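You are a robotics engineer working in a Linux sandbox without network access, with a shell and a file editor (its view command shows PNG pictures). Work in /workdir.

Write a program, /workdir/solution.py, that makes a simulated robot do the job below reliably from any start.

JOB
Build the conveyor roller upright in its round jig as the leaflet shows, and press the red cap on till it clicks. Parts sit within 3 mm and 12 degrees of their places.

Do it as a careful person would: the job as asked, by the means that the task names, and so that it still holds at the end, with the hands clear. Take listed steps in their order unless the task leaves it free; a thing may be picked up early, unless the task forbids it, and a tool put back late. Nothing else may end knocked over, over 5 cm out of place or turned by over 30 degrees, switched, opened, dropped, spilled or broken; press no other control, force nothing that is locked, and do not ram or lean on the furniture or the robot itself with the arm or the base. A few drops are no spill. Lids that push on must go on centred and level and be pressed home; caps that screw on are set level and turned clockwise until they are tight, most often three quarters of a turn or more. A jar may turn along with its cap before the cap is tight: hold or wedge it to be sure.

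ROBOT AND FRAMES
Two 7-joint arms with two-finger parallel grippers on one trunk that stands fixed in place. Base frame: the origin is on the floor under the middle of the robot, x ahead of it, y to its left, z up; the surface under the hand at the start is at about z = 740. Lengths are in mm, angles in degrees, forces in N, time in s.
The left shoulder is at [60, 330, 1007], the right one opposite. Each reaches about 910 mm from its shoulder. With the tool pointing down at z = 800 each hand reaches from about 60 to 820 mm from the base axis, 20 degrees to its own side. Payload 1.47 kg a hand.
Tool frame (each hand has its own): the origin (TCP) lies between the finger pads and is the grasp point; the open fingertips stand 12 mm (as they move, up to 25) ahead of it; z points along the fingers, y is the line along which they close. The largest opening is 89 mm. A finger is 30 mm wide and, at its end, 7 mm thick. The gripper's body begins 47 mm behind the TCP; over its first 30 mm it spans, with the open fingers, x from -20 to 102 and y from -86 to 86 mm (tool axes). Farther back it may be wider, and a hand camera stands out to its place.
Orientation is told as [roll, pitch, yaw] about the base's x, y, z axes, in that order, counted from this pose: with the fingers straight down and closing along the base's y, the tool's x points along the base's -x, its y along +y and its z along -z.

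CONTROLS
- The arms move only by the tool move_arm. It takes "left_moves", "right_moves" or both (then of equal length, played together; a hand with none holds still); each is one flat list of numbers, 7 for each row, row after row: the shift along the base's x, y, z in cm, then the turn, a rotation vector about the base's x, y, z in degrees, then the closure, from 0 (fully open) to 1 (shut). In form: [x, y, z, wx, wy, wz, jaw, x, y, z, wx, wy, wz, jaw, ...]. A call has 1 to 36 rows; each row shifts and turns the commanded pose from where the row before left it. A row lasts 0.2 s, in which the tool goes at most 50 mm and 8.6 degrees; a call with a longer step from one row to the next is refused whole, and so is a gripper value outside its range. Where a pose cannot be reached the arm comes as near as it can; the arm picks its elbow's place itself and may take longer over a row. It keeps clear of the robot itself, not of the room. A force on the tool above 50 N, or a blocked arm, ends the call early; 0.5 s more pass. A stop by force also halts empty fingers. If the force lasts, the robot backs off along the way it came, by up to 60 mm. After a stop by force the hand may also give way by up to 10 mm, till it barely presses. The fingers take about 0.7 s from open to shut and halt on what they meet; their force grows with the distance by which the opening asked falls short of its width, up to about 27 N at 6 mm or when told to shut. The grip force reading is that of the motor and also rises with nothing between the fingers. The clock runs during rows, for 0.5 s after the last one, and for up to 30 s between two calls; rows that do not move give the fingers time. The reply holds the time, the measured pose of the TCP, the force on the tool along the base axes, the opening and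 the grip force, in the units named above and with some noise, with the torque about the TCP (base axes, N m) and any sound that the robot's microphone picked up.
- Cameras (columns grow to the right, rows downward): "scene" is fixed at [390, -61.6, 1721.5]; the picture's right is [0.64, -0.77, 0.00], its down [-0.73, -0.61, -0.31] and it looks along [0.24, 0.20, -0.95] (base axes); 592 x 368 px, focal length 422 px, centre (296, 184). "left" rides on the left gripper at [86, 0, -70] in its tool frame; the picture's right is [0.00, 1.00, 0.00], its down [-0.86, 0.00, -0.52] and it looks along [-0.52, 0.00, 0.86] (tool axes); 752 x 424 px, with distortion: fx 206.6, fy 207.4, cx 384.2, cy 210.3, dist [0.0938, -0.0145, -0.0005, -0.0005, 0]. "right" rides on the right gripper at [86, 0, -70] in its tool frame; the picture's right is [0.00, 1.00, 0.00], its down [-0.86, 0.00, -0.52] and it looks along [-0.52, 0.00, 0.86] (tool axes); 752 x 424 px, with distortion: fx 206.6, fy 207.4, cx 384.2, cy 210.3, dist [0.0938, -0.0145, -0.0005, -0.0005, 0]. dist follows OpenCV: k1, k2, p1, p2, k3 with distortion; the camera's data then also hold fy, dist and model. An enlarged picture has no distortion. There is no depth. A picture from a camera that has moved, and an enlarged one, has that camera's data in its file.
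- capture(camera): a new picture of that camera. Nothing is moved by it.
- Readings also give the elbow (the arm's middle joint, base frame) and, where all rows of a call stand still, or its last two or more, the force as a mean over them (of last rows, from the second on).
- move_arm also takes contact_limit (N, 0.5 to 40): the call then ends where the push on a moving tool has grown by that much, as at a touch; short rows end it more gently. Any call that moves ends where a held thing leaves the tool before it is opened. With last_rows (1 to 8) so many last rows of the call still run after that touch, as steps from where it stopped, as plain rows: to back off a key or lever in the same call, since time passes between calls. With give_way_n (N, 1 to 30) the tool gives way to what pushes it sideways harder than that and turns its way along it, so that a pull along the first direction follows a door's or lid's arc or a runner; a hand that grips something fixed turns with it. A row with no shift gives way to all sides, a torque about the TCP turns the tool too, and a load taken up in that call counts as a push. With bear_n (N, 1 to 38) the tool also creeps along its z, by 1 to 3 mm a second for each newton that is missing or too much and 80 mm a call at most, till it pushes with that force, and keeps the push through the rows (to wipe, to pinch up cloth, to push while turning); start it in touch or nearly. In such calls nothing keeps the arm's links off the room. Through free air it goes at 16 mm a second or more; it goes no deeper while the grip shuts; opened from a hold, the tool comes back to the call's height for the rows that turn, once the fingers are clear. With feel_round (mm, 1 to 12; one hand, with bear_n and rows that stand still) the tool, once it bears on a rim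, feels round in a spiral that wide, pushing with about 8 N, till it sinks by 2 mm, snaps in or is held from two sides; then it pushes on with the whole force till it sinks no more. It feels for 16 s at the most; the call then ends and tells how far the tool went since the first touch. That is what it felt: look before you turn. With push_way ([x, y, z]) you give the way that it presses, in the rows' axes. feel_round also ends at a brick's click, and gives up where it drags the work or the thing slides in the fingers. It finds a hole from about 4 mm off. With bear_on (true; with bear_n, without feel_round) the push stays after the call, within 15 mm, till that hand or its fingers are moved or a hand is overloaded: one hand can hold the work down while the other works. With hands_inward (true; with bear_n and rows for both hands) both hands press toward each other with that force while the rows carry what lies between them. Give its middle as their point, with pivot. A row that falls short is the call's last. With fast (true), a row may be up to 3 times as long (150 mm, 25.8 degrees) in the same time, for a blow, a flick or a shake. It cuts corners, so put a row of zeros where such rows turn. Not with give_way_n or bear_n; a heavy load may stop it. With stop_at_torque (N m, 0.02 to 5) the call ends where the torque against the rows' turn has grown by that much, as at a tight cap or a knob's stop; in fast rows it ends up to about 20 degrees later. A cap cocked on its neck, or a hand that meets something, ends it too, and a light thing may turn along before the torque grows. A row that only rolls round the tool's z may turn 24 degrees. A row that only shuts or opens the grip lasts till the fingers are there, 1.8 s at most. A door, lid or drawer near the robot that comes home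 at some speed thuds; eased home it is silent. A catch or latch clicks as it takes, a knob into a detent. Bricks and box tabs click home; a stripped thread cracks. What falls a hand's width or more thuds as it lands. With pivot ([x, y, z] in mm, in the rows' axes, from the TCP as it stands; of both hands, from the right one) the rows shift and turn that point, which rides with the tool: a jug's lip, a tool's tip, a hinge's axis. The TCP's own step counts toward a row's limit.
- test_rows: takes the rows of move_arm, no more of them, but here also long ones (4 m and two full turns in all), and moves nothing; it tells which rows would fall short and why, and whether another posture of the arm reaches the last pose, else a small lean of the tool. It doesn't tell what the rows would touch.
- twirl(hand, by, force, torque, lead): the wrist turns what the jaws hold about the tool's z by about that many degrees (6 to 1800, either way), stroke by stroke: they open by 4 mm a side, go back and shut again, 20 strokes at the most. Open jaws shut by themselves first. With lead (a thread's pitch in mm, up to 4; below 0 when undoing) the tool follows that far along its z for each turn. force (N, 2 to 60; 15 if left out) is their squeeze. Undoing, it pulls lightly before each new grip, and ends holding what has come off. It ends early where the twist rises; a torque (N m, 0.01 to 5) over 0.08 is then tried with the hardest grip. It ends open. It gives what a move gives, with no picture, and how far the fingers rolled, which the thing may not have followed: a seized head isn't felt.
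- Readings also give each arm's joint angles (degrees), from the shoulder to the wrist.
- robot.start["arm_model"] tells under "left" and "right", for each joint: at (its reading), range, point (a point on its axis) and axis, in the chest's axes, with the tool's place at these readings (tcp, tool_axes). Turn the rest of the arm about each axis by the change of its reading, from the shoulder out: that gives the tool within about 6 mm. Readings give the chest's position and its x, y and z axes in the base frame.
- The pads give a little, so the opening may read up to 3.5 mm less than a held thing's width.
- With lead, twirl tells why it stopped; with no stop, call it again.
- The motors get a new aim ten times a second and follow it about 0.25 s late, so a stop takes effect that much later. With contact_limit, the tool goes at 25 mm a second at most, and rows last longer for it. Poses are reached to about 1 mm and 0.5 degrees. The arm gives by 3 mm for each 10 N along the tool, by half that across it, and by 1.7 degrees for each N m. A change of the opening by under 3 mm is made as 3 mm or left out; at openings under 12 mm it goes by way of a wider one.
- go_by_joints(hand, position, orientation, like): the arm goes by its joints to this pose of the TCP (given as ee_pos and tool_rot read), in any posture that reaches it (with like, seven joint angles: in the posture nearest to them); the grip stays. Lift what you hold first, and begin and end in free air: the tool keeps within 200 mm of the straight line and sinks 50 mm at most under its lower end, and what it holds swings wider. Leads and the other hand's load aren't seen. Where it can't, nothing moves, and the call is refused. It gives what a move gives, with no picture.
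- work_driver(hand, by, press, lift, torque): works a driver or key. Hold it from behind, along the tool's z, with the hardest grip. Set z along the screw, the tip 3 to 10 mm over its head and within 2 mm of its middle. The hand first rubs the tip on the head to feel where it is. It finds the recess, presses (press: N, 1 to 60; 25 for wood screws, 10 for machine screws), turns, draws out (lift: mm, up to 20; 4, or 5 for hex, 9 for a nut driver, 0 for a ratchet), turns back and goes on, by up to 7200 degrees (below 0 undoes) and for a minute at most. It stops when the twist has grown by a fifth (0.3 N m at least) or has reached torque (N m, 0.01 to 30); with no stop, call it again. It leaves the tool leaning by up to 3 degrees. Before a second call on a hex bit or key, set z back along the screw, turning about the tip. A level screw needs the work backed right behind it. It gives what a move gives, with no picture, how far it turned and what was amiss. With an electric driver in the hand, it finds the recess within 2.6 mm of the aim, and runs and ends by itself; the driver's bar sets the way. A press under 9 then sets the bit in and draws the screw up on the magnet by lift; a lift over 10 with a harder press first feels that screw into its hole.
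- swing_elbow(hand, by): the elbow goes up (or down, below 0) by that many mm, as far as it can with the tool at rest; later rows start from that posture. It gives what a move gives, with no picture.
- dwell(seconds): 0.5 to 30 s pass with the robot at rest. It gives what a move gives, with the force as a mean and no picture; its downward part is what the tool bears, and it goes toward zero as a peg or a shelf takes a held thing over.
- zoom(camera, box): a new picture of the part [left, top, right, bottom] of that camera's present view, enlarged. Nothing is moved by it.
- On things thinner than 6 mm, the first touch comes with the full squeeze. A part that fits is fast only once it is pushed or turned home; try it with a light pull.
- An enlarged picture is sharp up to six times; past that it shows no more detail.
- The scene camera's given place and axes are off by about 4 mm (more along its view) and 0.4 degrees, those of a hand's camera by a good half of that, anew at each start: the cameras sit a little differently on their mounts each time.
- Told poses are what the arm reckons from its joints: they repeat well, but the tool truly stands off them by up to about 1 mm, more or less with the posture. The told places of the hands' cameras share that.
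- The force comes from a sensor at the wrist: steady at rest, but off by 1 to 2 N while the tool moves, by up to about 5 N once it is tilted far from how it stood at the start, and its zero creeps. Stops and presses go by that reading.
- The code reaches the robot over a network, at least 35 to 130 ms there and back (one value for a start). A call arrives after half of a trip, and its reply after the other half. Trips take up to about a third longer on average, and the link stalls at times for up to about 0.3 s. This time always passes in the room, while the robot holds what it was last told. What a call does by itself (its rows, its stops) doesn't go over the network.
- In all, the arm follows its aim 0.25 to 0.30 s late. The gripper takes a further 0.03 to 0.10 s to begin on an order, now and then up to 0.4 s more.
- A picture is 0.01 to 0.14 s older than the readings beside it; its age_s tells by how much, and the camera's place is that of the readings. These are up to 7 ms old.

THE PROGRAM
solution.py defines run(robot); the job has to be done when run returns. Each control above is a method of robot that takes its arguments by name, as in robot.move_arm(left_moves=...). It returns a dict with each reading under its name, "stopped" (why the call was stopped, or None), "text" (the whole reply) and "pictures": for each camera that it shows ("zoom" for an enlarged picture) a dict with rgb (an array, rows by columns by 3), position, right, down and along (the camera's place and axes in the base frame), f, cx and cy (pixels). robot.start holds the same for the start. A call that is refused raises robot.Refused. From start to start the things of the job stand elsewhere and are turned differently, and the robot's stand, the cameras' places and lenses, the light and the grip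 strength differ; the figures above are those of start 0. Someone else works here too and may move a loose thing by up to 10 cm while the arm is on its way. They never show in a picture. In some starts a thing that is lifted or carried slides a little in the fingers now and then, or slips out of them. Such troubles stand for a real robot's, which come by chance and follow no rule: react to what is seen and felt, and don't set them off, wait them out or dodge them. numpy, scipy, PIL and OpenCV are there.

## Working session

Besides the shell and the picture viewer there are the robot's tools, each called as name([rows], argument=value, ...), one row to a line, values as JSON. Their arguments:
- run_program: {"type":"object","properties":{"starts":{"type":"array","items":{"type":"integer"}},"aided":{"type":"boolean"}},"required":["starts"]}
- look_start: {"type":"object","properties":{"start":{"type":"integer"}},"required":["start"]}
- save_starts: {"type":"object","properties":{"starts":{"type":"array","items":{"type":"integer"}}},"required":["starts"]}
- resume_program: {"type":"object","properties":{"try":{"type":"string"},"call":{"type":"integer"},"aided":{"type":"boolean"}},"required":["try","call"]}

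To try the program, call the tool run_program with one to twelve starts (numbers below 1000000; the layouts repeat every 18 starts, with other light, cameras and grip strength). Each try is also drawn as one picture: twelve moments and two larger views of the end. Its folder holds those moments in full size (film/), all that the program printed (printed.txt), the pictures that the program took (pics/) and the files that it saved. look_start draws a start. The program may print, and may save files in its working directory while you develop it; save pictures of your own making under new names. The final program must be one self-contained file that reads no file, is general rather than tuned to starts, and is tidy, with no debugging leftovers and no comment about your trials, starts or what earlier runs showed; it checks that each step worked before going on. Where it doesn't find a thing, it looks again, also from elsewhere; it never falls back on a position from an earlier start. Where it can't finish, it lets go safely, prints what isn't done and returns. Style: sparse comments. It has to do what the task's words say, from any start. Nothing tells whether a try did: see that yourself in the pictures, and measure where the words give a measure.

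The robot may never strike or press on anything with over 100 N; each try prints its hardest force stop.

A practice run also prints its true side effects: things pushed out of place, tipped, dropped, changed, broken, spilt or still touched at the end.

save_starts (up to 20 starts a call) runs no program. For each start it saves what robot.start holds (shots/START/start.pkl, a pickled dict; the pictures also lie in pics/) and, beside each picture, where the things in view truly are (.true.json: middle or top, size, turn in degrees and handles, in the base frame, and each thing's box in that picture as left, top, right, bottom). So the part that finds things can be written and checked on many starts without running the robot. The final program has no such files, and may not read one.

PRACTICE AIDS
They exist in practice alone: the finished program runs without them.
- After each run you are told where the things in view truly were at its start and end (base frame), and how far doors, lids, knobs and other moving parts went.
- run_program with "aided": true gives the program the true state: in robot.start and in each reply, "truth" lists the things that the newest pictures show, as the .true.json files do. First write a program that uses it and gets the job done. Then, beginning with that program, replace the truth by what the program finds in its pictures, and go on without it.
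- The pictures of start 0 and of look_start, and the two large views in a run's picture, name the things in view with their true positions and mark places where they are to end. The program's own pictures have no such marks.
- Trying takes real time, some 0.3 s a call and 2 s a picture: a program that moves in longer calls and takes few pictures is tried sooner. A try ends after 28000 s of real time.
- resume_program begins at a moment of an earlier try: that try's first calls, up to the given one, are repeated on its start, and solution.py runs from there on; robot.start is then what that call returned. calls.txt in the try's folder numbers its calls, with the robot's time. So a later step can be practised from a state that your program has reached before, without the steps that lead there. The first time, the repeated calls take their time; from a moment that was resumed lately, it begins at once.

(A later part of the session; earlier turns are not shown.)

```bash
cd /workdir; grep -v "^\s\s[a-z]" runs/014_start0/log.txt | cut -c1-210 | head -90; grep -P "^\t\tshaft" runs/014_start0/log.txt
```

```text
  18.9   14  calibrate ->  [[1.0, -0.2, 0.5], [0.0, 0.0, 0.0]]
  28.4   21  calibrate ->  [[1.0, -0.2, 0.5], [-2.5, 0.9, 1.0]]
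  28.4   21  survey
  51.7   38   measure_jig ->  Pose([709.8, 31.8, 767.2] tilt 0.0@0 spin 0.0 m 0.82) v6
  51.7   48   take_stock ->  board [525.4, -361.1] [825.1, 337.5] 746.7
  51.7   49  add shaft
  51.7   49   pick shaft Pose([600.4, -10.0, 763.6] tilt 90.0@-90 spin 0.1 m 0.40)
  51.7   49    plan !! Setback('no hand can get at the shaft')
  51.7   49   pick !! Setback('no hand can get at the shaft')
  51.7   49   recover
  64.0   56    survey
  76.1   75     take_stock ->  board [525.7, -360.2] [825.4, 337.4] 746.7
  89.2   83    measure_jig ->  Pose([709.8, 31.8, 767.2] tilt 0.0@0 spin 0.0 m 0.81) v9
  89.2   83   pick shaft Pose([601.8, -10.6, 765.4] tilt 89.9@-90 spin 59.6 m 0.42)
  89.2   83    plan -> Reach(left [602.0, -11.0, 780.0] az 270 lean 12 cost 132) 
  96.5   89    locate -> Pose([600.2, -13.0, 769.1] tilt 90.9@-90 spin 36.1 m 0.62) 
  96.5   89    plan !! Setback('no hand can get at the shaft')
  96.5   89   pick !! Setback('no hand can get at the shaft')
  96.5   89   recover
  98.2   90    survey
 106.5  106     take_stock ->  board [525.5, -360.9] [825.6, 337.7] 746.7
 121.3  115    measure_jig ->  Pose([709.7, 32.0, 767.2] tilt 0.0@0 spin 0.0 m 0.80) v13
 121.3  115   pick shaft Pose([600.5, -13.5, 768.8] tilt 90.4@-90 spin 56.6 m 0.42)
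 121.3  115    plan !! Setback('no hand can get at the shaft')
 121.3  115   pick !! Setback('no hand can get at the shaft')
 121.3  115   recover
 122.4  116    survey
 134.0  133     take_stock ->  board [526.0, -360.2] [825.8, 337.7] 746.7
 146.1  141    measure_jig ->  Pose([710.2, 32.1, 767.2] tilt 0.0@0 spin 0.0 m 0.80) v16
 146.1  141   pick shaft Pose([602.4, -10.3, 765.1] tilt 90.1@-90 spin 0.6 m 0.41)
 146.1  141    plan -> Reach(left [602.0, -11.0, 780.0] az 270 lean 12 cost 129) 
 153.5  147    locate -> Pose([600.1, -12.6, 768.3] tilt 91.1@-90 spin 43.5 m 0.62) 
 153.5  147    plan !! Setback('no hand can get at the shaft')
 153.5  147   pick !! Setback('no hand can get at the shaft')
 153.5  147   recover
 155.1  148    survey
 163.8  165     take_stock ->  board [525.4, -360.6] [825.2, 337.4] 746.7
 177.6  174    measure_jig ->  Pose([709.6, 32.0, 767.2] tilt 0.0@0 spin 0.0 m 0.81) v20
 177.6  174   pick shaft Pose([598.9, -13.7, 762.0] tilt 89.6@90 spin 58.6 m 0.40)
 177.6  174    plan !! Setback('no hand can get at the shaft')
 177.6  174   pick !! Setback('no hand can get at the shaft')
 177.6  174   recover
 178.7  175    survey
 192.4  195     take_stock ->  board [525.4, -360.3] [825.3, 337.4] 746.7
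 205.8  204    measure_jig ->  Pose([709.9, 32.0, 767.2] tilt 0.0@0 spin 0.0 m 0.81) v23
 205.8  204   pick shaft Pose([602.5, -11.8, 767.9] tilt 90.0@-90 spin 59.9 m 0.42)
 205.8  204    plan -> Reach(left [603.0, -12.0, 782.0] az 270 lean 12 cost 134) 
 213.4  211    locate -> Pose([600.2, -13.4, 769.5] tilt 91.0@-90 spin 16.2 m 0.61) 
 213.4  211    plan -> Reach(left [600.0, -16.0, 783.0] az 270 lean 22 cost 144) 
 217.8  215    refine -> Pose([600.3, -11.3, 767.1] tilt 90.4@-90 spin 9.7 m 0.67) 
 230.1  226    look_in_hand -> view26 held [2.3, 0.0, 14.8] lean 68.0 roll -0.1 m 0.56 w 11.5
 230.1  226   way_on -> Reach(left [696.0, 37.0, 852.0] az 340 lean 68 cost 7) 
 230.1  226   stand_shaft Reach(left [696.0, 37.0, 852.0] az 340 lean 68 cost 7)
 238.0  234    measure_jig ->  Pose([709.1, 31.9, 767.2] tilt 0.0@0 spin 0.0 m 0.52) v27
 238.0  235    look_in_hand -> view28 held [2.0, 0.0, 15.0] lean 68.5 roll -0.2 m 0.49 w 11.5
 247.4  245       #133 left [695.8, 37.2, 851.7] F [0.8, -0.1, 0.9] w 11.5 stopped in row 27 (left hand): the force on the tool changed by as much as was asked; the commanded pose now l
 255.9  253    measure_jig ->  Pose([709.4, 31.8, 767.2] tilt 0.0@0 spin 0.0 m 0.58) v29
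 255.9  253   inspect -> Pose([709.6, 32.1, 848.3] tilt 0.3@30 spin 40.4 m 0.45) 
 255.9  253  add black wheel
 255.9  253   pick black wheel Pose([590.1, 180.8, 753.6] tilt 5.1@-89 spin 0.0 m 0.45)
 255.9  254    plan -> Reach(right [586.0, 176.0, 775.0] az 50 lean 47 cost 42) 
 265.3  261    locate -> Pose([588.6, 185.3, 753.8] tilt 0.3@-67 spin 57.9 m 0.71) 
 265.3  261    plan -> Reach(right [584.0, 180.0, 775.0] az 50 lean 47 cost 36) 
 269.0  264    refine -> Pose([588.5, 185.4, 753.7] tilt 0.0@5 spin 57.9 m 0.76) 
 280.9  275    look_in_hand -> view32 held [-12.4, -0.1, 20.7] lean 47.1 roll -0.4 m 0.74 w 49.3
 280.9  275   way_on -> Reach(right [704.0, 28.0, 826.0] az 34 lean 47 cost 10) 
 280.9  275   thread black wheel Reach(right [704.0, 28.0, 826.0] az 34 lean 47 cost 10)
 289.0  285    look_in_hand -> view33 held [-12.4, -0.1, 20.7] lean 46.9 roll -0.4 m 0.71 w 49.3
 289.0  285    measure_tip ->  Pose([709.7, 32.1, 930.7] tilt 0.0@0 spin 40.3 m 0.44) v34
 291.0  288    look_in_hand -> view35 held [-12.4, -0.1, 20.7] lean 47.0 roll -1.1 m 0.68 w 49.3
 291.0  288    measure_tip ->  Pose([709.8, 32.3, 930.5] tilt 0.0@0 spin 40.0 m 0.79) v35
 306.7  307    slide_down -> True foot 796.3 seat 791.7
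 314.9  313    measure_jig !! Setback('the jig is not where it was')
 314.9  313   inspect !! Setback('the jig is not where it was')
 314.9  313   recover
 315.8  314    survey
 326.0  324     take_stock ->  board [526.1, -360.6] [825.7, 338.2] 746.7
 331.6  328    measure_jig !! Setback('the jig is not where it was')
 331.6  328   inspect !! Setback('the jig is not where it was')
 331.6  328   recover
 332.5  328    survey
 344.9  338    survey !! Setback('the jig is not in sight')
 344.9  338   recover !! Setback('the jig is not in sight')
 344.9  338   recover
 346.3  339    survey
 359.7  351     take_stock ->  board [525.5, -360.3] [825.6, 337.5] 746.7
 364.9  355    measure_jig !! Setback('the jig is not where it was')
 364.9  355   inspect !! Setback('the jig is not where it was')
 364.9  355   recover
 365.9  355    survey
		shaft Pose([600.4, -10.0, 763.6] tilt 90.0@-90 spin 0.1 m 0.40)
		shaft Pose([601.8, -10.6, 765.4] tilt 89.9@-90 spin 59.6 m 0.42)
		shaft Pose([600.5, -13.5, 768.8] tilt 90.4@-90 spin 56.6 m 0.42)
		shaft Pose([602.4, -10.3, 765.1] tilt 90.1@-90 spin 0.6 m 0.41)
		shaft Pose([598.9, -13.7, 762.0] tilt 89.6@90 spin 58.6 m 0.40)
		shaft Pose([602.5, -11.8, 767.9] tilt 90.0@-90 spin 59.9 m 0.42)
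```

```bash
cd /workdir/dev; wc -l p*.py; cat p1_geom.py p2_arm.py
```

```text
   88 p1_geom.py
  167 p2_arm.py
  231 p3_view.py
  169 p4_parts.py
  340 p5_bench.py
  454 p6_job.py
 1449 total
"""Builds the conveyor roller in its jig.

Parts are pinched with the fingers' corners and the hand leaning, so that the hand's
camera looks down the bore and the hand can follow each part down the shaft.
Lengths are in mm, angles in degrees.
"""
from dataclasses import dataclass, field, replace
from functools import lru_cache

import cv2
import numpy as np
from scipy import ndimage
from scipy.spatial.transform import Rotation

UP = np.array([0.0, 0.0, 1.0])
TOOL_AT_REST = np.diag([-1.0, 1.0, -1.0])
LEAN = 47.0
CORNER_RISE = 2.0
HOVER = 50.0
FULL_OPENING = 89.0
CAMERA_PLACE = np.array([86.0, 0.0, -70.7])
CAMERA_AXES = np.array([[0.0, 1.0, 0.0], [-0.8563, 0.0, -0.5165], [-0.5165, 0.0, 0.8563]])


class Setback(Exception):
    """A step did not work, and may be tried again."""


class GiveUp(Exception):
    """The job cannot be finished."""


# ---------------------------------------------------------------- geometry

def unit(v):
    v = np.asarray(v, float)
    return v / np.linalg.norm(v, axis=-1, keepdims=True)


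def length(v):
    return float(np.linalg.norm(v))


def turn(vector):
    return cv2.Rodrigues(np.radians(np.asarray(vector, float)))[0]


def turn_of(matrix):
    return np.degrees(Rotation.from_matrix(matrix).as_rotvec())


def turn_between(a, b):
    axis = np.cross(a, b)
    angle = np.degrees(np.arctan2(length(axis), a @ b))
    return turn(axis / max(length(axis), 1e-9) * angle)


def heading(azimuth):
    return np.array([np.cos(np.radians(azimuth)), np.sin(np.radians(azimuth)), 0.0])


def azimuth_of(v):
    return float(np.degrees(np.arctan2(v[1], v[0])))


def tilt_of(axis):
    return float(np.degrees(np.arccos(np.clip(axis[2], -1, 1))))


def wrap(angle, period=360.0):
    return (angle + period / 2) % period - period / 2


def leaning(azimuth, lean=LEAN):
    """Tool axes with the fingers leaning toward the azimuth and the camera on the far side."""
    c, s = np.cos(np.radians(lean)), np.sin(np.radians(lean))
    x, z = c * heading(azimuth) + s * UP, s * heading(azimuth) - c * UP
    return np.column_stack([x, np.cross(z, x), z])


def tip_reach(opening):
    return np.sqrt(52.0 ** 2 - (opening / 2 - 10) ** 2) - 27.0


def finger_corner(opening):
    """The corner of the pads that is lowest in a leaning hand, in the tool frame."""
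    return np.array([-15.0, 0.0, tip_reach(opening)])


# ---------------------------------------------------------------- arms

class Kinematics:
    def __init__(self, start, side):
        model = start["arm_model"][side]
        chest, axes = np.array(start["chest position"]), np.array(start["chest axes"])
        self.zero = np.array(model["at"])
        self.limits = np.array(model["range"]).T
        self.points = np.array(model["point"]) @ axes + chest
        self.axes = unit(np.array(model["axis"]) @ axes)
        self.tcp = np.array(model["tcp"]) @ axes + chest
        self.tool = (np.array(model["tool_axes"]) @ axes).T
        self.shoulder = self.points[0]
        to_wrist = (self.points[5] - self.tcp) @ self.tool
        self.hand_length, self.wrist_offset = -to_wrist[2], length(to_wrist[:2])
        self.outward = np.sign(self.shoulder[1] - chest[1])

    def forward(self, joints):
        rot, shift, points, axes = np.eye(3), np.zeros(3), [], []
        for point, axis, change in zip(self.points, self.axes, joints - self.zero):
            points.append(rot @ point + shift)
            axes.append(rot @ axis)
            step = turn(axis * change)
            shift = shift + rot @ (point - step @ point)
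            rot = rot @ step
        return rot @ self.tcp + shift, rot @ self.tool, np.array(points), np.array(axes)

    def wrist(self, pos, rot):
        """About where the back of the hand and the wrist, which is set off to its side, are for a pose."""
        back = pos - self.hand_length * rot[:, 2]
        return back, back + self.wrist_offset * rot[:, :2] @ unit((self.shoulder - back) @ rot[:, :2])

    def elbow_out(self, points):
        return self.outward * (points[3, 1] - self.shoulder[1])

    def solve(self, pos, rot, seed):
        """Joints for a pose, with the elbow up and off the room at the robot's side."""
        joints = np.array(seed, float)
        liking = np.diag([0.0, 0.0, 1.0, 0.0, 0.45, 0.0, 0.0])
        for _ in range(60):
            at, axes_at, points, axes = self.forward(joints)
            miss = np.r_[pos - at, 4 * turn_of(rot @ axes_at.T)]
            pose_rates = np.vstack([np.radians(np.cross(axes, at - points)).T, 4 * axes.T])
            out = max(self.elbow_out(points) + 10, 0.0)
            out_rates = np.zeros(7)
            if out:
                out_rates[:3] = self.outward * np.radians(np.cross(axes, points[3] - points))[:3, 1]
            step = np.linalg.lstsq(np.vstack([20 * pose_rates, liking, 2 * out_rates, np.eye(7)]),
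                                   np.r_[20 * miss, -liking @ joints, -2 * out, np.zeros(7)], rcond=None)[0]
            step *= min(1.0, 15 / max(np.abs(step).max(), 1e-9))
            joints = np.clip(joints + step, self.limits[0] + 6, self.limits[1] - 6)
            if np.abs(step).max() < 0.2:
                break
        stretch = length(points[5] - points[0])
        if length(miss) > 1.5 or self.elbow_out(points) > 25 or stretch > 644:
            return None
        return joints, length(liking @ joints) + max(stretch - 620, 0)

    def follow(self, joints, pos, rot):
        """The joints after a straight move, made with the least motion as the robot does it."""
        for _ in range(60):
            at, axes_at, points, axes = self.forward(joints)
            miss = np.r_[pos - at, 4 * turn_of(rot @ axes_at.T)]
            if length(miss) < 0.1:
                return joints
            rates = np.vstack([np.radians(np.cross(axes, at - points)).T, 4 * axes.T])
            step = np.linalg.lstsq(rates, miss * min(1.0, 12 / length(miss)), rcond=None)[0]
            joints = np.clip(joints + np.clip(step, -10, 10), self.limits[0] + 3, self.limits[1] - 3)
        return None

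    def posture(self, pos, rot):
        bearing = azimuth_of(pos - self.shoulder)
        twist = wrap(bearing - azimuth_of(np.cross(UP, rot[:, 1])))
        lean = tilt_of(-rot[:, 2])
        side = -self.outward
        found = [self.solve(pos, rot, [side * bearing, 25, 0, 105, roll, 55 - lean, side * twist - roll])
                 for roll in (0, 60, -60)]
        return min((f for f in found if f), key=lambda f: f[1], default=(None, np.inf))


class Arm:
    def __init__(self, robot, side):
        self.robot, self.side = robot, side
        self.kinematics = Kinematics(robot.start, side)
        self.lens = robot.start["pictures"][side]
        self.mount = np.zeros(3)
        self.opening = FULL_OPENING
        self.parked = False
        self.note(robot.start)
        self.aim, self.aim_rot = self.pos, self.rot

    def note(self, reply):
        def reading(name):
            return np.array(reply[f"{self.side}_{name}"], float)
        self.pos = reading("ee_pos")
        self.rot = Rotation.from_euler("xyz", reading("tool_rot"), degrees=True).as_matrix() @ TOOL_AT_REST
        self.force = reading("mean force" if f"{self.side}_mean force" in reply else "force")
        self.width = float(reading("grip_width"))
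        self.joints = reading("joint angles")
        self.stopped, self.text = reply["stopped"], reply["text"]

    def move(self, pos=None, rot=None, opening=None, step=40.0, rest=0, **options):
        """A straight move. Returns False if it was stopped on the way."""
        pos = self.aim if pos is None else np.asarray(pos, float)
        rot = self.aim_rot if rot is None else rot
        self.opening = self.opening if opening is None else min(opening, FULL_OPENING)
        closure = 1 - self.opening / FULL_OPENING
        start, shift, spin = self.aim, pos - self.aim, turn_of(rot @ self.aim_rot.T)
        count = int(max(1, np.ceil(length(shift) / step), np.ceil(length(spin) / min(7.0, step))))
        rows = [[*shift / count / 10, *spin / count, closure]] * count + [[0] * 6 + [closure]] * rest
        self.aim, self.aim_rot = pos, rot
        for first in range(0, len(rows), 36):
            flat = [float(v) for row in rows[first:first + 36] for v in row]
            self.note(self.robot.move_arm(**{f"{self.side}_moves": flat}, **options))
            if self.stopped:
                if length(spin) > 1 or length(shift) < 1:
                    self.aim, self.aim_rot = self.pos, self.rot
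                else:
                    self.aim = start + unit(shift) * ((self.pos - start) @ unit(shift))
                return False
        return True

    def go(self, pos=None, rot=None, **options):
        """A straight move that is meant to touch nothing."""
        if not self.move(pos, rot, **options):
            raise Setback(f"the {self.side} hand was stopped: {self.stopped}")

    def shift(self, by, **options):
        return self.move(self.aim + by, **options)

    def settle(self, pos, rot=None, within=0.5):
        """Moves to pos and takes out what the joints' friction leaves."""
        self.go(pos, rot, step=20, rest=2)
        for _ in range(4):
            if length((pos - self.pos)[:2]) < within:
                break
            self.go(self.aim + 0.7 * (pos - self.pos), rest=2)

    def travel(self, pos, rot, toward=None):
        """A move by the joints through free air, into a posture that suits going straight on to `toward`."""
        joints, _ = self.kinematics.posture(pos if toward is None else toward, rot)
        if joints is not None:
            joints = self.kinematics.follow(joints, pos, rot)
        if joints is None:
            raise Setback(f"the {self.side} arm does not reach {np.round(pos)}")
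        angles = Rotation.from_matrix(rot @ TOOL_AT_REST).as_euler("xyz", degrees=True)
        self.note(self.robot.go_by_joints(hand=self.side, position=pos.tolist(), orientation=angles.tolist(),
                                          like=joints.tolist()))
        self.aim, self.aim_rot, self.parked = pos, rot, False
        if self.stopped:
            self.aim, self.aim_rot = self.pos, self.rot
            raise Setback(f"the {self.side} arm was stopped: {self.stopped}")

    def look(self, point, zoom):
        """An enlarged picture round a point."""
        x, y, depth = CAMERA_AXES @ ((point - self.pos) @ self.rot - CAMERA_PLACE - self.mount)
        square = (x * x + y * y) / depth ** 2
        bend = 1 + np.dot(self.lens.get("dist", [0, 0])[:2], [square, square ** 2])
        middle = np.array([self.lens["cx"], self.lens["cy"]]) + self.lens["f"] * bend * np.array([x, y]) / depth
        size = np.array(self.lens["rgb"].shape[1::-1], float)
        half = size / 2 / zoom
        middle = np.clip(middle, half + 0.01, size - half - 0.01)
        picture = self.robot.zoom(camera=self.side, box=np.r_[middle - half, middle + half].tolist())["pictures"]["zoom"]
        rot = np.column_stack([picture["right"], picture["down"], picture["along"]]) @ CAMERA_AXES
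        return View(picture, self.pos + rot @ (CAMERA_PLACE + self.mount), (self.pos, rot, self.width))
```

```bash
cd /workdir/dev; cat p3_view.py p4_parts.py
```

```text
# ---------------------------------------------------------------- pictures

class View:
    """An enlarged (so undistorted) picture, with the hand's pose and opening if a hand took it."""

    def __init__(self, picture, position=None, hand=None):
        self.rgb = np.asarray(picture["rgb"], np.float32)
        self.position = np.array(picture["position"] if position is None else position, float)
        self.axes = np.array([picture["right"], picture["down"], picture["along"]], float)
        self.focal = picture["f"]
        self.middle = np.array([picture["cx"], picture["cy"]]) - 0.5
        self.size = np.array(self.rgb.shape[1::-1])
        self.hand = hand
        self.fields = {}

    def project(self, points):
        local = (points - self.position) @ self.axes.T
        return self.middle + self.focal * local[..., :2] / np.maximum(local[..., 2:], 1.0)

    def onto(self, pixels, z):
        """Where the lines of sight through pixels meet a level plane."""
        rays = (pixels - self.middle) / self.focal @ self.axes[:2] + self.axes[2]
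        return self.position + rays * (z - self.position[2]) / rays[..., 2:]

    def scale(self, point):
        """Pixels a millimetre."""
        return self.focal / max((point - self.position) @ self.axes[2], 1.0)

    def sample(self, image, points):
        grid = self.project(points).astype(np.float32)
        return cv2.remap(image, grid, None, cv2.INTER_LINEAR)

    def edges(self, blur):
        """Edge normals as doubled angles, with faint and strong edges made about equal."""
        if not self.fields:
            soft = cv2.GaussianBlur(np.sqrt(self.rgb + 8), (0, 0), 1.0)
            gx, gy = (cv2.Sobel(soft, cv2.CV_32F, *order, scale=1 / 8) for order in ((1, 0), (0, 1)))
            xx, yy, xy = (gx * gx).sum(2), (gy * gy).sum(2), (gx * gy).sum(2)
            level = cv2.dilate(xx + yy, np.ones((5, 5))) + 8 * np.median(xx + yy) + 0.004
            self.fields[0] = np.dstack([xx - yy, 2 * xy]) / level[..., None]
        blur = round(2 * blur) / 2
        if blur not in self.fields:
            self.fields[blur] = cv2.GaussianBlur(self.fields[0], (0, 0), blur) * float(np.hypot(1, blur))
        return self.fields[blur]

    def shows(self, points):
        """Which points are in the picture and not behind the fingers or the gripper's body."""
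        pixels = self.project(points)
        seen = np.all((pixels > 3) & (pixels < self.size - 4), axis=-1)
        if self.hand:
            pos, rot, opening = self.hand
            eye, local = (self.position - pos) @ rot, (points - pos) @ rot
            for low, high in hand_boxes(opening):
                with np.errstate(divide="ignore", invalid="ignore"):
                    a, b = (low - eye) / (local - eye), (high - eye) / (local - eye)
                enter, leave = np.minimum(a, b).max(-1), np.maximum(a, b).min(-1)
                seen &= ~((enter < leave) & (enter < 1) & (leave > 0))
        return seen


def hand_boxes(opening):
    """The fingers, their links and the gripper's body as boxes in the tool frame."""
    half, tip = opening / 2, tip_reach(opening)
    boxes = [([-25, -52, -150], [27, 52, -45])]
    for low, high in (([-16, half, tip - 41], [16, half + 8, tip + 0.5]),
                      ([-10, half, tip - 56], [10, half + 17, tip - 7]),
                      ([-15, half + 6, -75], [15, half * 0.75 + 53, tip - 44])):
        boxes += [(low, high), ([low[0], -high[1], low[2]], [high[0], -low[1], high[2]])]
    return np.array(boxes, float)


# ---------------------------------------------------------------- fitting shapes to pictures

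@dataclass
class Pose:
    """A thing's middle and axes: z along its bore, x square to a flat if it is six-sided."""
    middle: np.ndarray
    rot: np.ndarray = field(default_factory=lambda: np.eye(3))
    match: float = 0.0

    @property
    def axis(self):
        return self.rot[:, 2]

    def at(self, height):
        return self.middle + height * self.axis

    def inside(self, pos, rot):
        return Pose((self.middle - pos) @ rot, rot.T @ self.rot, self.match)

    def carried(self, pos, rot):
        return Pose(pos + rot @ self.middle, rot @ self.rot, self.match)


def line(a, b, count):
    """Points of an edge, each with the edge's direction."""
    a, b = np.array(a, float), np.array(b, float)
    return np.stack([np.linspace(a, b, count), np.tile(unit(b - a), (count, 1))], 1)


@lru_cache
def ring(radius, height, count=None):
    count = count or int(np.clip(6 * radius, 24, 60))
    angle = np.linspace(0, 2 * np.pi, count, endpoint=False)
    c, s, zero = np.cos(angle), np.sin(angle), np.zeros(count)
    return np.stack([np.c_[radius * c, radius * s, zero + height], np.c_[-s, c, zero]], 1)


@lru_cache
def hexagon(across, height):
    sides = [(heading(a) * across / 2 + height * UP, heading(a + 90) * across * 0.24) for a in range(0, 360, 60)]
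    return np.concatenate([line(middle - half, middle + half, 8) for middle, half in sides])


@lru_cache
def toothed(count, root, tip, height):
    flanks = [line([root + 0.8, side * 1.7, height], [tip - 0.6, side * 0.95, height], 2) for side in (-1, 1)]
    tooth = np.concatenate(flanks + [ring(tip, height, 1), ring(root, height, 1) @ turn(UP * 180 / count)])
    return np.concatenate([tooth @ turn(UP * 360 * k / count) for k in range(count)])


@dataclass(frozen=True)
class Shape:
    """A turned part. Heights count from its middle."""
    barrels: tuple          # radius, bottom, top
    rings: tuple            # radius, height
    hexagons: tuple = ()    # width across flats, height
    bore: float = 0.0
    teeth: tuple = ()       # count, root radius, tip radius, height of the faces
    prism: tuple = ()       # width across flats, bottom, top

    def outline(self, eye):
        """The edges that are seen from a place in the part's own frame."""
        edges = [ring(*r) for r in self.rings] + [hexagon(*h) for h in self.hexagons]
        away = length(eye[:2])
        uprights = [(radius, azimuth_of(eye) + side * np.degrees(np.arccos(radius / away)), bottom, top)
                    for radius, bottom, top in self.barrels if away > radius for side in (-1, 1)]
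        if self.prism:
            uprights += [(self.prism[0] / np.sqrt(3), angle, *self.prism[1:]) for angle in range(30, 360, 60)]
        for radius, angle, bottom, top in uprights:
            count = int(min((top - bottom) * away / length(eye) / 1.2, 40))
            if count > 1:
                edges.append(line(*(radius * heading(angle) + z * UP for z in (bottom + 1, top - 1)), count))
        if self.teeth:
            edges.append(toothed(*self.teeth) * np.array([1, 1, np.sign(eye[2])]))
        edges = np.concatenate(edges)
        return edges[~self.hides(edges[:, 0], eye)]

    def hides(self, points, eye):
        ray = eye - points
        ray[np.abs(ray) < 1e-6] = 1e-6
        nearest = -(points * ray)[:, :2].sum(1) / (ray * ray)[:, :2].sum(1)
        hidden = np.zeros(len(points), bool)
        cores = ((self.prism[0] / 2 + 0.4, *self.prism[1:]),) if self.prism else ()
        for radius, bottom, top in self.barrels + cores:
            enter, leave = np.clip(np.sort([(z - points[:, 2]) / ray[:, 2] for z in (bottom + 0.1, top - 0.1)], 0), 0, 1)
            off = [np.hypot(*(points + t[:, None] * ray)[:, :2].T) for t in (np.clip(nearest, enter, leave), enter, leave)]
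            hidden |= (enter < leave) & (off[0] < radius - 0.05) & (np.maximum(off[1], off[2]) > self.bore + 0.05)
        return hidden


def matches(views, shape, pose, changes, blur):
    """How well the shape's edges lie on edges in the pictures, for each small change (shift, turn) of its pose."""
    total, count = np.zeros(len(changes)), 0
    spins = Rotation.from_rotvec(changes[:, 3:], degrees=True).as_matrix().transpose(0, 2, 1)
    for view in views:
        edges = shape.outline((view.position - pose.middle) @ pose.rot) @ pose.rot.T
        edges = edges[view.shows(edges[:, 0] + pose.middle)]
        if len(edges):
            points = edges[:, 0] @ spins + (pose.middle + changes[:, :3])[:, None]
            way = view.project(edges[:, 0] + pose.middle + 0.1 * edges[:, 1]) - view.project(edges[:, 0] + pose.middle)
            angle = 2 * np.arctan2(way[:, 1], way[:, 0])
            found = view.sample(view.edges(blur * view.scale(pose.middle)), points)
            total -= found[..., 0] @ np.cos(angle) + found[..., 1] @ np.sin(angle)
            count += len(edges)
    return total / max(count, 30)


def fit(views, shape, guess, spread, blurs=(1.2, 0.6, 0.3, 0.1), trust=0.004):
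    """The pose that suits the pictures best. The rows of `spread` are the changes to be reckoned with."""
    spread = np.diag(spread) if np.ndim(spread) == 1 else np.array(spread)
    spread = spread[np.any(spread != 0, axis=1)]
    random = np.random.default_rng(0)
    mean, scatter = np.zeros(len(spread)), np.eye(len(spread))
    pose = guess
    for blur in blurs:
        scatter = 1.5 * scatter + 0.003 * np.eye(len(spread))
        for _ in range(5):
            steps = random.multivariate_normal(0 * mean, scatter, 70 * len(spread))
            merit = matches(views, shape, pose, steps @ spread, blur) - trust * ((mean + steps) ** 2).sum(1)
            best = steps[np.argsort(-merit)[:8 * len(spread)]]
            mean, scatter = mean + best.mean(0), 0.7 * best.T @ best / len(best) + 0.15 * scatter
            change = best.mean(0) @ spread
            pose = Pose(pose.middle + change[:3], turn(change[3:]) @ pose.rot)
    pose.match = match_of(views, shape, pose)
    return pose


def match_of(views, shape, pose, blur=0.15):
    return float(matches(views, shape, pose, np.zeros((1, 6)), blur)[0])


def fit_flats(views, shape, pose):
    """Finds how a six-sided thing is turned, and fits it anew."""
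    angles = np.arange(-90, 90, 3.0) if shape.teeth else np.arange(-30, 30, 3.0)
    pose = max((Pose(pose.middle, pose.rot @ turn(UP * angle)) for angle in angles),
               key=lambda turned: match_of(views, shape, turned, 0.25))
    return fit(views, shape, pose, along(pose.rot, [0.3, 0.3, 0.5, 1.5, 1.5, 2]), blurs=(0.25, 0.1))


def along(rot, spread):
    """Shifts along, and turns about, the given axes."""
    return np.diag(spread) @ np.kron(np.eye(2), rot.T)


class Pads:
    """The free edges of the finger pads, in the tool frame."""

    def __init__(self, opening):
        tip, half = tip_reach(opening), opening / 2 + 0.5
        self.edges = np.concatenate([edge for y in (-half, half) for edge in (
            line([-11, y, tip], [11, y, tip], 24), line([-15, y, tip - 4], [-15, y, tip - 32], 24))])

    def outline(self, eye):
        return self.edges


def best_fit(views, shape, guesses, spread, **options):
    return max((fit(views, shape, guess, spread, **options) for guess in guesses), key=lambda pose: pose.match)


# ---------------------------------------------------------------- the parts

@dataclass(frozen=True)
class Part:
    name: str
    colour: str
    width: float
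    height: float
    shape: Shape
    reversible: bool = True
    sure: float = 0.6       # a match that leaves no doubt

    @property
    def six_sided(self):
        return bool(self.shape.hexagons)


def both_ends(*pairs):
    return tuple((size, side * height) for size, height in pairs for side in (1, -1))


def tube(name, colour, width, height, bore):
    outer, half = width / 2, height / 2
    return Part(name, colour, width, height,
                Shape(((outer, -half, half),), both_ends((outer, half - 0.6), (bore / 2, half)), bore=bore / 2))


WHEEL = Part("black wheel", "black", 50, 14, Shape(
    ((25, -3.5, 3.5), (10.5, -7, 7)), both_ends((25, 4), (21, 5), (20, 3.5), (10.5, 7)), both_ends((10.5, 7)), 5.8),
    sure=0.52)
GEAR = Part("orange gear", "orange", 42, 16, Shape(
    ((17.5, -5, 5), (10.5, -8, 8)), both_ends((10.5, 8)), both_ends((10.5, 8)), 5.8, teeth=(20, 17.6, 21.6, 5)),
    sure=0.34)
LONG_SPACER = tube("white spacer", "white", 19, 36, 12.2)
SHORT_SPACER = tube("blue spacer", "blue", 19, 22, 12.2)
BUSH = tube("yellow bush", "yellow", 22, 14, 8.5)
CAP = Part("red cap", "red", 16, 14, Shape(
    ((8, -7, 4.5), (5, 4.5, 7)), ((8, -7), (8, 4.5), (5, 7), (4, -7))), reversible=False)
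JIG = Part("jig", "grey", 90, 41, Shape(
    ((45, -20.5, -4), (16, -4, 20)), ((45, -20.5), (45, -4), (15.6, 20.5), (5, 20.5))), reversible=False)
SHAFT = Part("shaft", "grey", 11.5, 165, Shape(
    ((4.9, -80.5, -60.5), (9, -60.5, -56.5), (4, 59.5, 80)), ((3, -82.5), (9, -60.5), (9, -56.5), (2.6, 82.5)),
    prism=(10, -56.5, 55.5)), reversible=False, sure=0.42)
STACK = (WHEEL, LONG_SPACER, WHEEL, SHORT_SPACER, WHEEL, GEAR, BUSH, CAP)
COLLAR = 4.0
BOTTOM_PIN = 22.0
TOP_PIN = 27.0
BOARD_THICKNESS = 6.0
BOARD_COLOUR = np.array([0.42, 0.57, 0.49], np.float32)
HUES = {"red": -3, "orange": 26, "yellow": 54, "blue": 217}


# ---------------------------------------------------------------- finding parts

def greenish(view):
    red, green, blue = cv2.split(cv2.GaussianBlur(view.rgb, (0, 0), 1.0))
    return (green * green > 1.27 * red * blue) & (green > 1.08 * red) & (green > blue) & (green > 35)


def coloured(view, colour):
    """How much each pixel is of a colour, from 0 to 1, judged against the board's green."""
    board = greenish(view)
    if colour == "grey":
        return ~board
    gain = BOARD_COLOUR / np.median(view.rgb[board], 0) if board.mean() > 0.03 else np.float32(1 / 255)
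    hue, saturation, value = cv2.split(cv2.cvtColor(cv2.GaussianBlur(view.rgb, (0, 0), 0.7) * gain, cv2.COLOR_RGB2HSV))
    if colour == "black":
        return (value < 0.4) & (saturation < 0.4) & ~(board & (value > 0.25))
    if colour == "white":
        return np.clip((value * (1 - saturation) - 0.48) / 0.25, 0, 1)
    reach = {"red": 17, "orange": 12, "yellow": 16, "blue": 20}[colour]
    return (np.abs(wrap(hue - HUES[colour])) < reach) & (saturation > 0.38) & (value > 0.15)


def spots(view, part, floor):
    """The pixels where a patch of the part's colour and size stands out most, each with its contrast."""
    scale = view.scale(view.onto(view.size / 2, floor))
    size = max(3, int(13 * scale) | 1)
    mask = coloured(view, part.colour).astype(np.float32)
    mask = cv2.morphologyEx(mask, cv2.MORPH_CLOSE, cv2.getStructuringElement(cv2.MORPH_ELLIPSE, (size, size)))
    radius = scale * part.width / 2
    inner, outer = (ndimage.gaussian_filter(mask, share * radius) for share in (0.6, 1.3))
    contrast = inner - outer
    peaks = np.argwhere((contrast == ndimage.maximum_filter(contrast, int(2 * radius))) & (contrast > 0.13))
    found = [(float(contrast[row, column]), np.array([column, row], float)) for row, column in peaks]
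    return sorted(found, key=lambda spot: -spot[0])


def upright_guesses(view, part, pixel, floor):
    tall = part.height > 1.5 * part.width
    return [Pose(view.onto(pixel, floor + part.height / 2 + rise) - rise * UP)
            for rise in ((0, part.height / 2) if tall else (0,))]


def other_guesses(view, part, pixel, floor):
    """The part propped on an edge, on its side or upside down."""
    ways = [(18, azimuth) for azimuth in (0, 90, 180, 270)]
    ways += [(90, azimuth) for azimuth in range(0, 180 if part.reversible else 360, 30)]
    ways += [] if part.reversible else [(180, 0)]
    return [Pose(view.onto(pixel, floor + (part.width if tilt == 90 else part.height) / 2),
                 turn(tilt * heading(azimuth + 90))) for tilt, azimuth in ways]


def fit_part(views, part, guess, shift=2.5, tilt=7.0):
    spin = 6 if part.shape.teeth else 0
    pose = fit(views, replace(part.shape, hexagons=()), guess, along(guess.rot, [shift] * 3 + [tilt, tilt, spin]))
    if part.reversible and pose.axis[2] < 0:
        pose.rot = pose.rot @ turn([180, 0, 0])
    return fit_flats(views, part.shape, pose) if part.six_sided else pose


def recognise(view, part, pixels, floor):
    """The part's pose at one of the pixels, the first that leaves no doubt or else the likeliest."""
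    best = None
    for guesses in (upright_guesses, other_guesses):
        for pixel in pixels:
            poses = [fit_part([view], part, guess) for guess in guesses(view, part, pixel, floor)]
            best = max(poses + ([best] if best else []), key=lambda pose: pose.match)
            if best.match > part.sure:
                return best
    return best if best and best.match > 0.65 * part.sure else None


def shaft_guesses(view, floor, count=3):
    """Both ways round along the thin streaks that differ most from the board."""
    board = greenish(view)
    if board.mean() < 0.03:
        return []
    z, pitch = floor + 20, 2.0
    middle = view.onto(view.size / 2, z)
    steps = np.arange(-200, 201) * pitch
    points = middle + np.stack([*np.meshgrid(steps, steps, indexing="ij"), np.zeros((len(steps),) * 2)], -1)
    unlike = np.linalg.norm(view.rgb / np.median(view.rgb[board], 0) - 1, axis=2).clip(0, 0.5).astype(np.float32)
    flat = view.sample(np.maximum(unlike, np.float32(0.5) * ~board), points)
    flat[~view.shows(points)] = 0.5
    offsets = np.stack(np.meshgrid(*[np.arange(-42, 43) * pitch] * 2, indexing="ij"), -1)
    found = []
    for azimuth in range(0, 180, 5):
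        ahead, aside = offsets @ heading(azimuth)[:2], offsets @ heading(azimuth + 90)[:2]
        strips = [np.float32((np.abs(ahead) < 78) & (np.abs(aside - at) < 3.5)) for at in (0, -14, 14)]
        streak, left, right = (cv2.filter2D(flat, -1, strip / strip.sum()) for strip in strips)
        contrast = streak - np.maximum(left, right)
        peak = np.unravel_index(contrast.argmax(), contrast.shape)
        found.append((contrast[peak], azimuth, points[peak]))
    guesses = []
    for contrast, azimuth, point in sorted(found, key=lambda f: -f[0]):
        if contrast > 0.05 and len(guesses) < 2 * count and all(length(g.middle - point) > 50 for g in guesses):
            guesses += [Pose(point, lying(azimuth + way)) for way in (0, 180)]
    return guesses


def lying(azimuth):
    return np.column_stack([UP, heading(azimuth - 90), heading(azimuth)])


def fit_lying_shaft(views, guess):
    rough = max((fit(views, SHAFT.shape, Pose(guess.at(shift), guess.rot), along(guess.rot, [5, 2, 4, 1.5, 0.7, 4]))
                 for shift in (-9, 0, 9)), key=lambda pose: pose.match)
    return fit(views, SHAFT.shape, rough, along(rough.rot, [2, 0.5, 1.5, 0.3, 0.7, 4]), blurs=(0.6, 0.3, 0.1))


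def shaft_top(free):
    """The shape of as much of the standing shaft as sticks out, with heights counted from its tip."""
    pin = ((4, -min(free, 23), -2.5),)
    if free < TOP_PIN + 5:
        return Shape(pin, ((2.6, 0),))
    return Shape(pin, ((2.6, 0),), ((10, -TOP_PIN),), prism=(10, -min(free, 55), -TOP_PIN))
```

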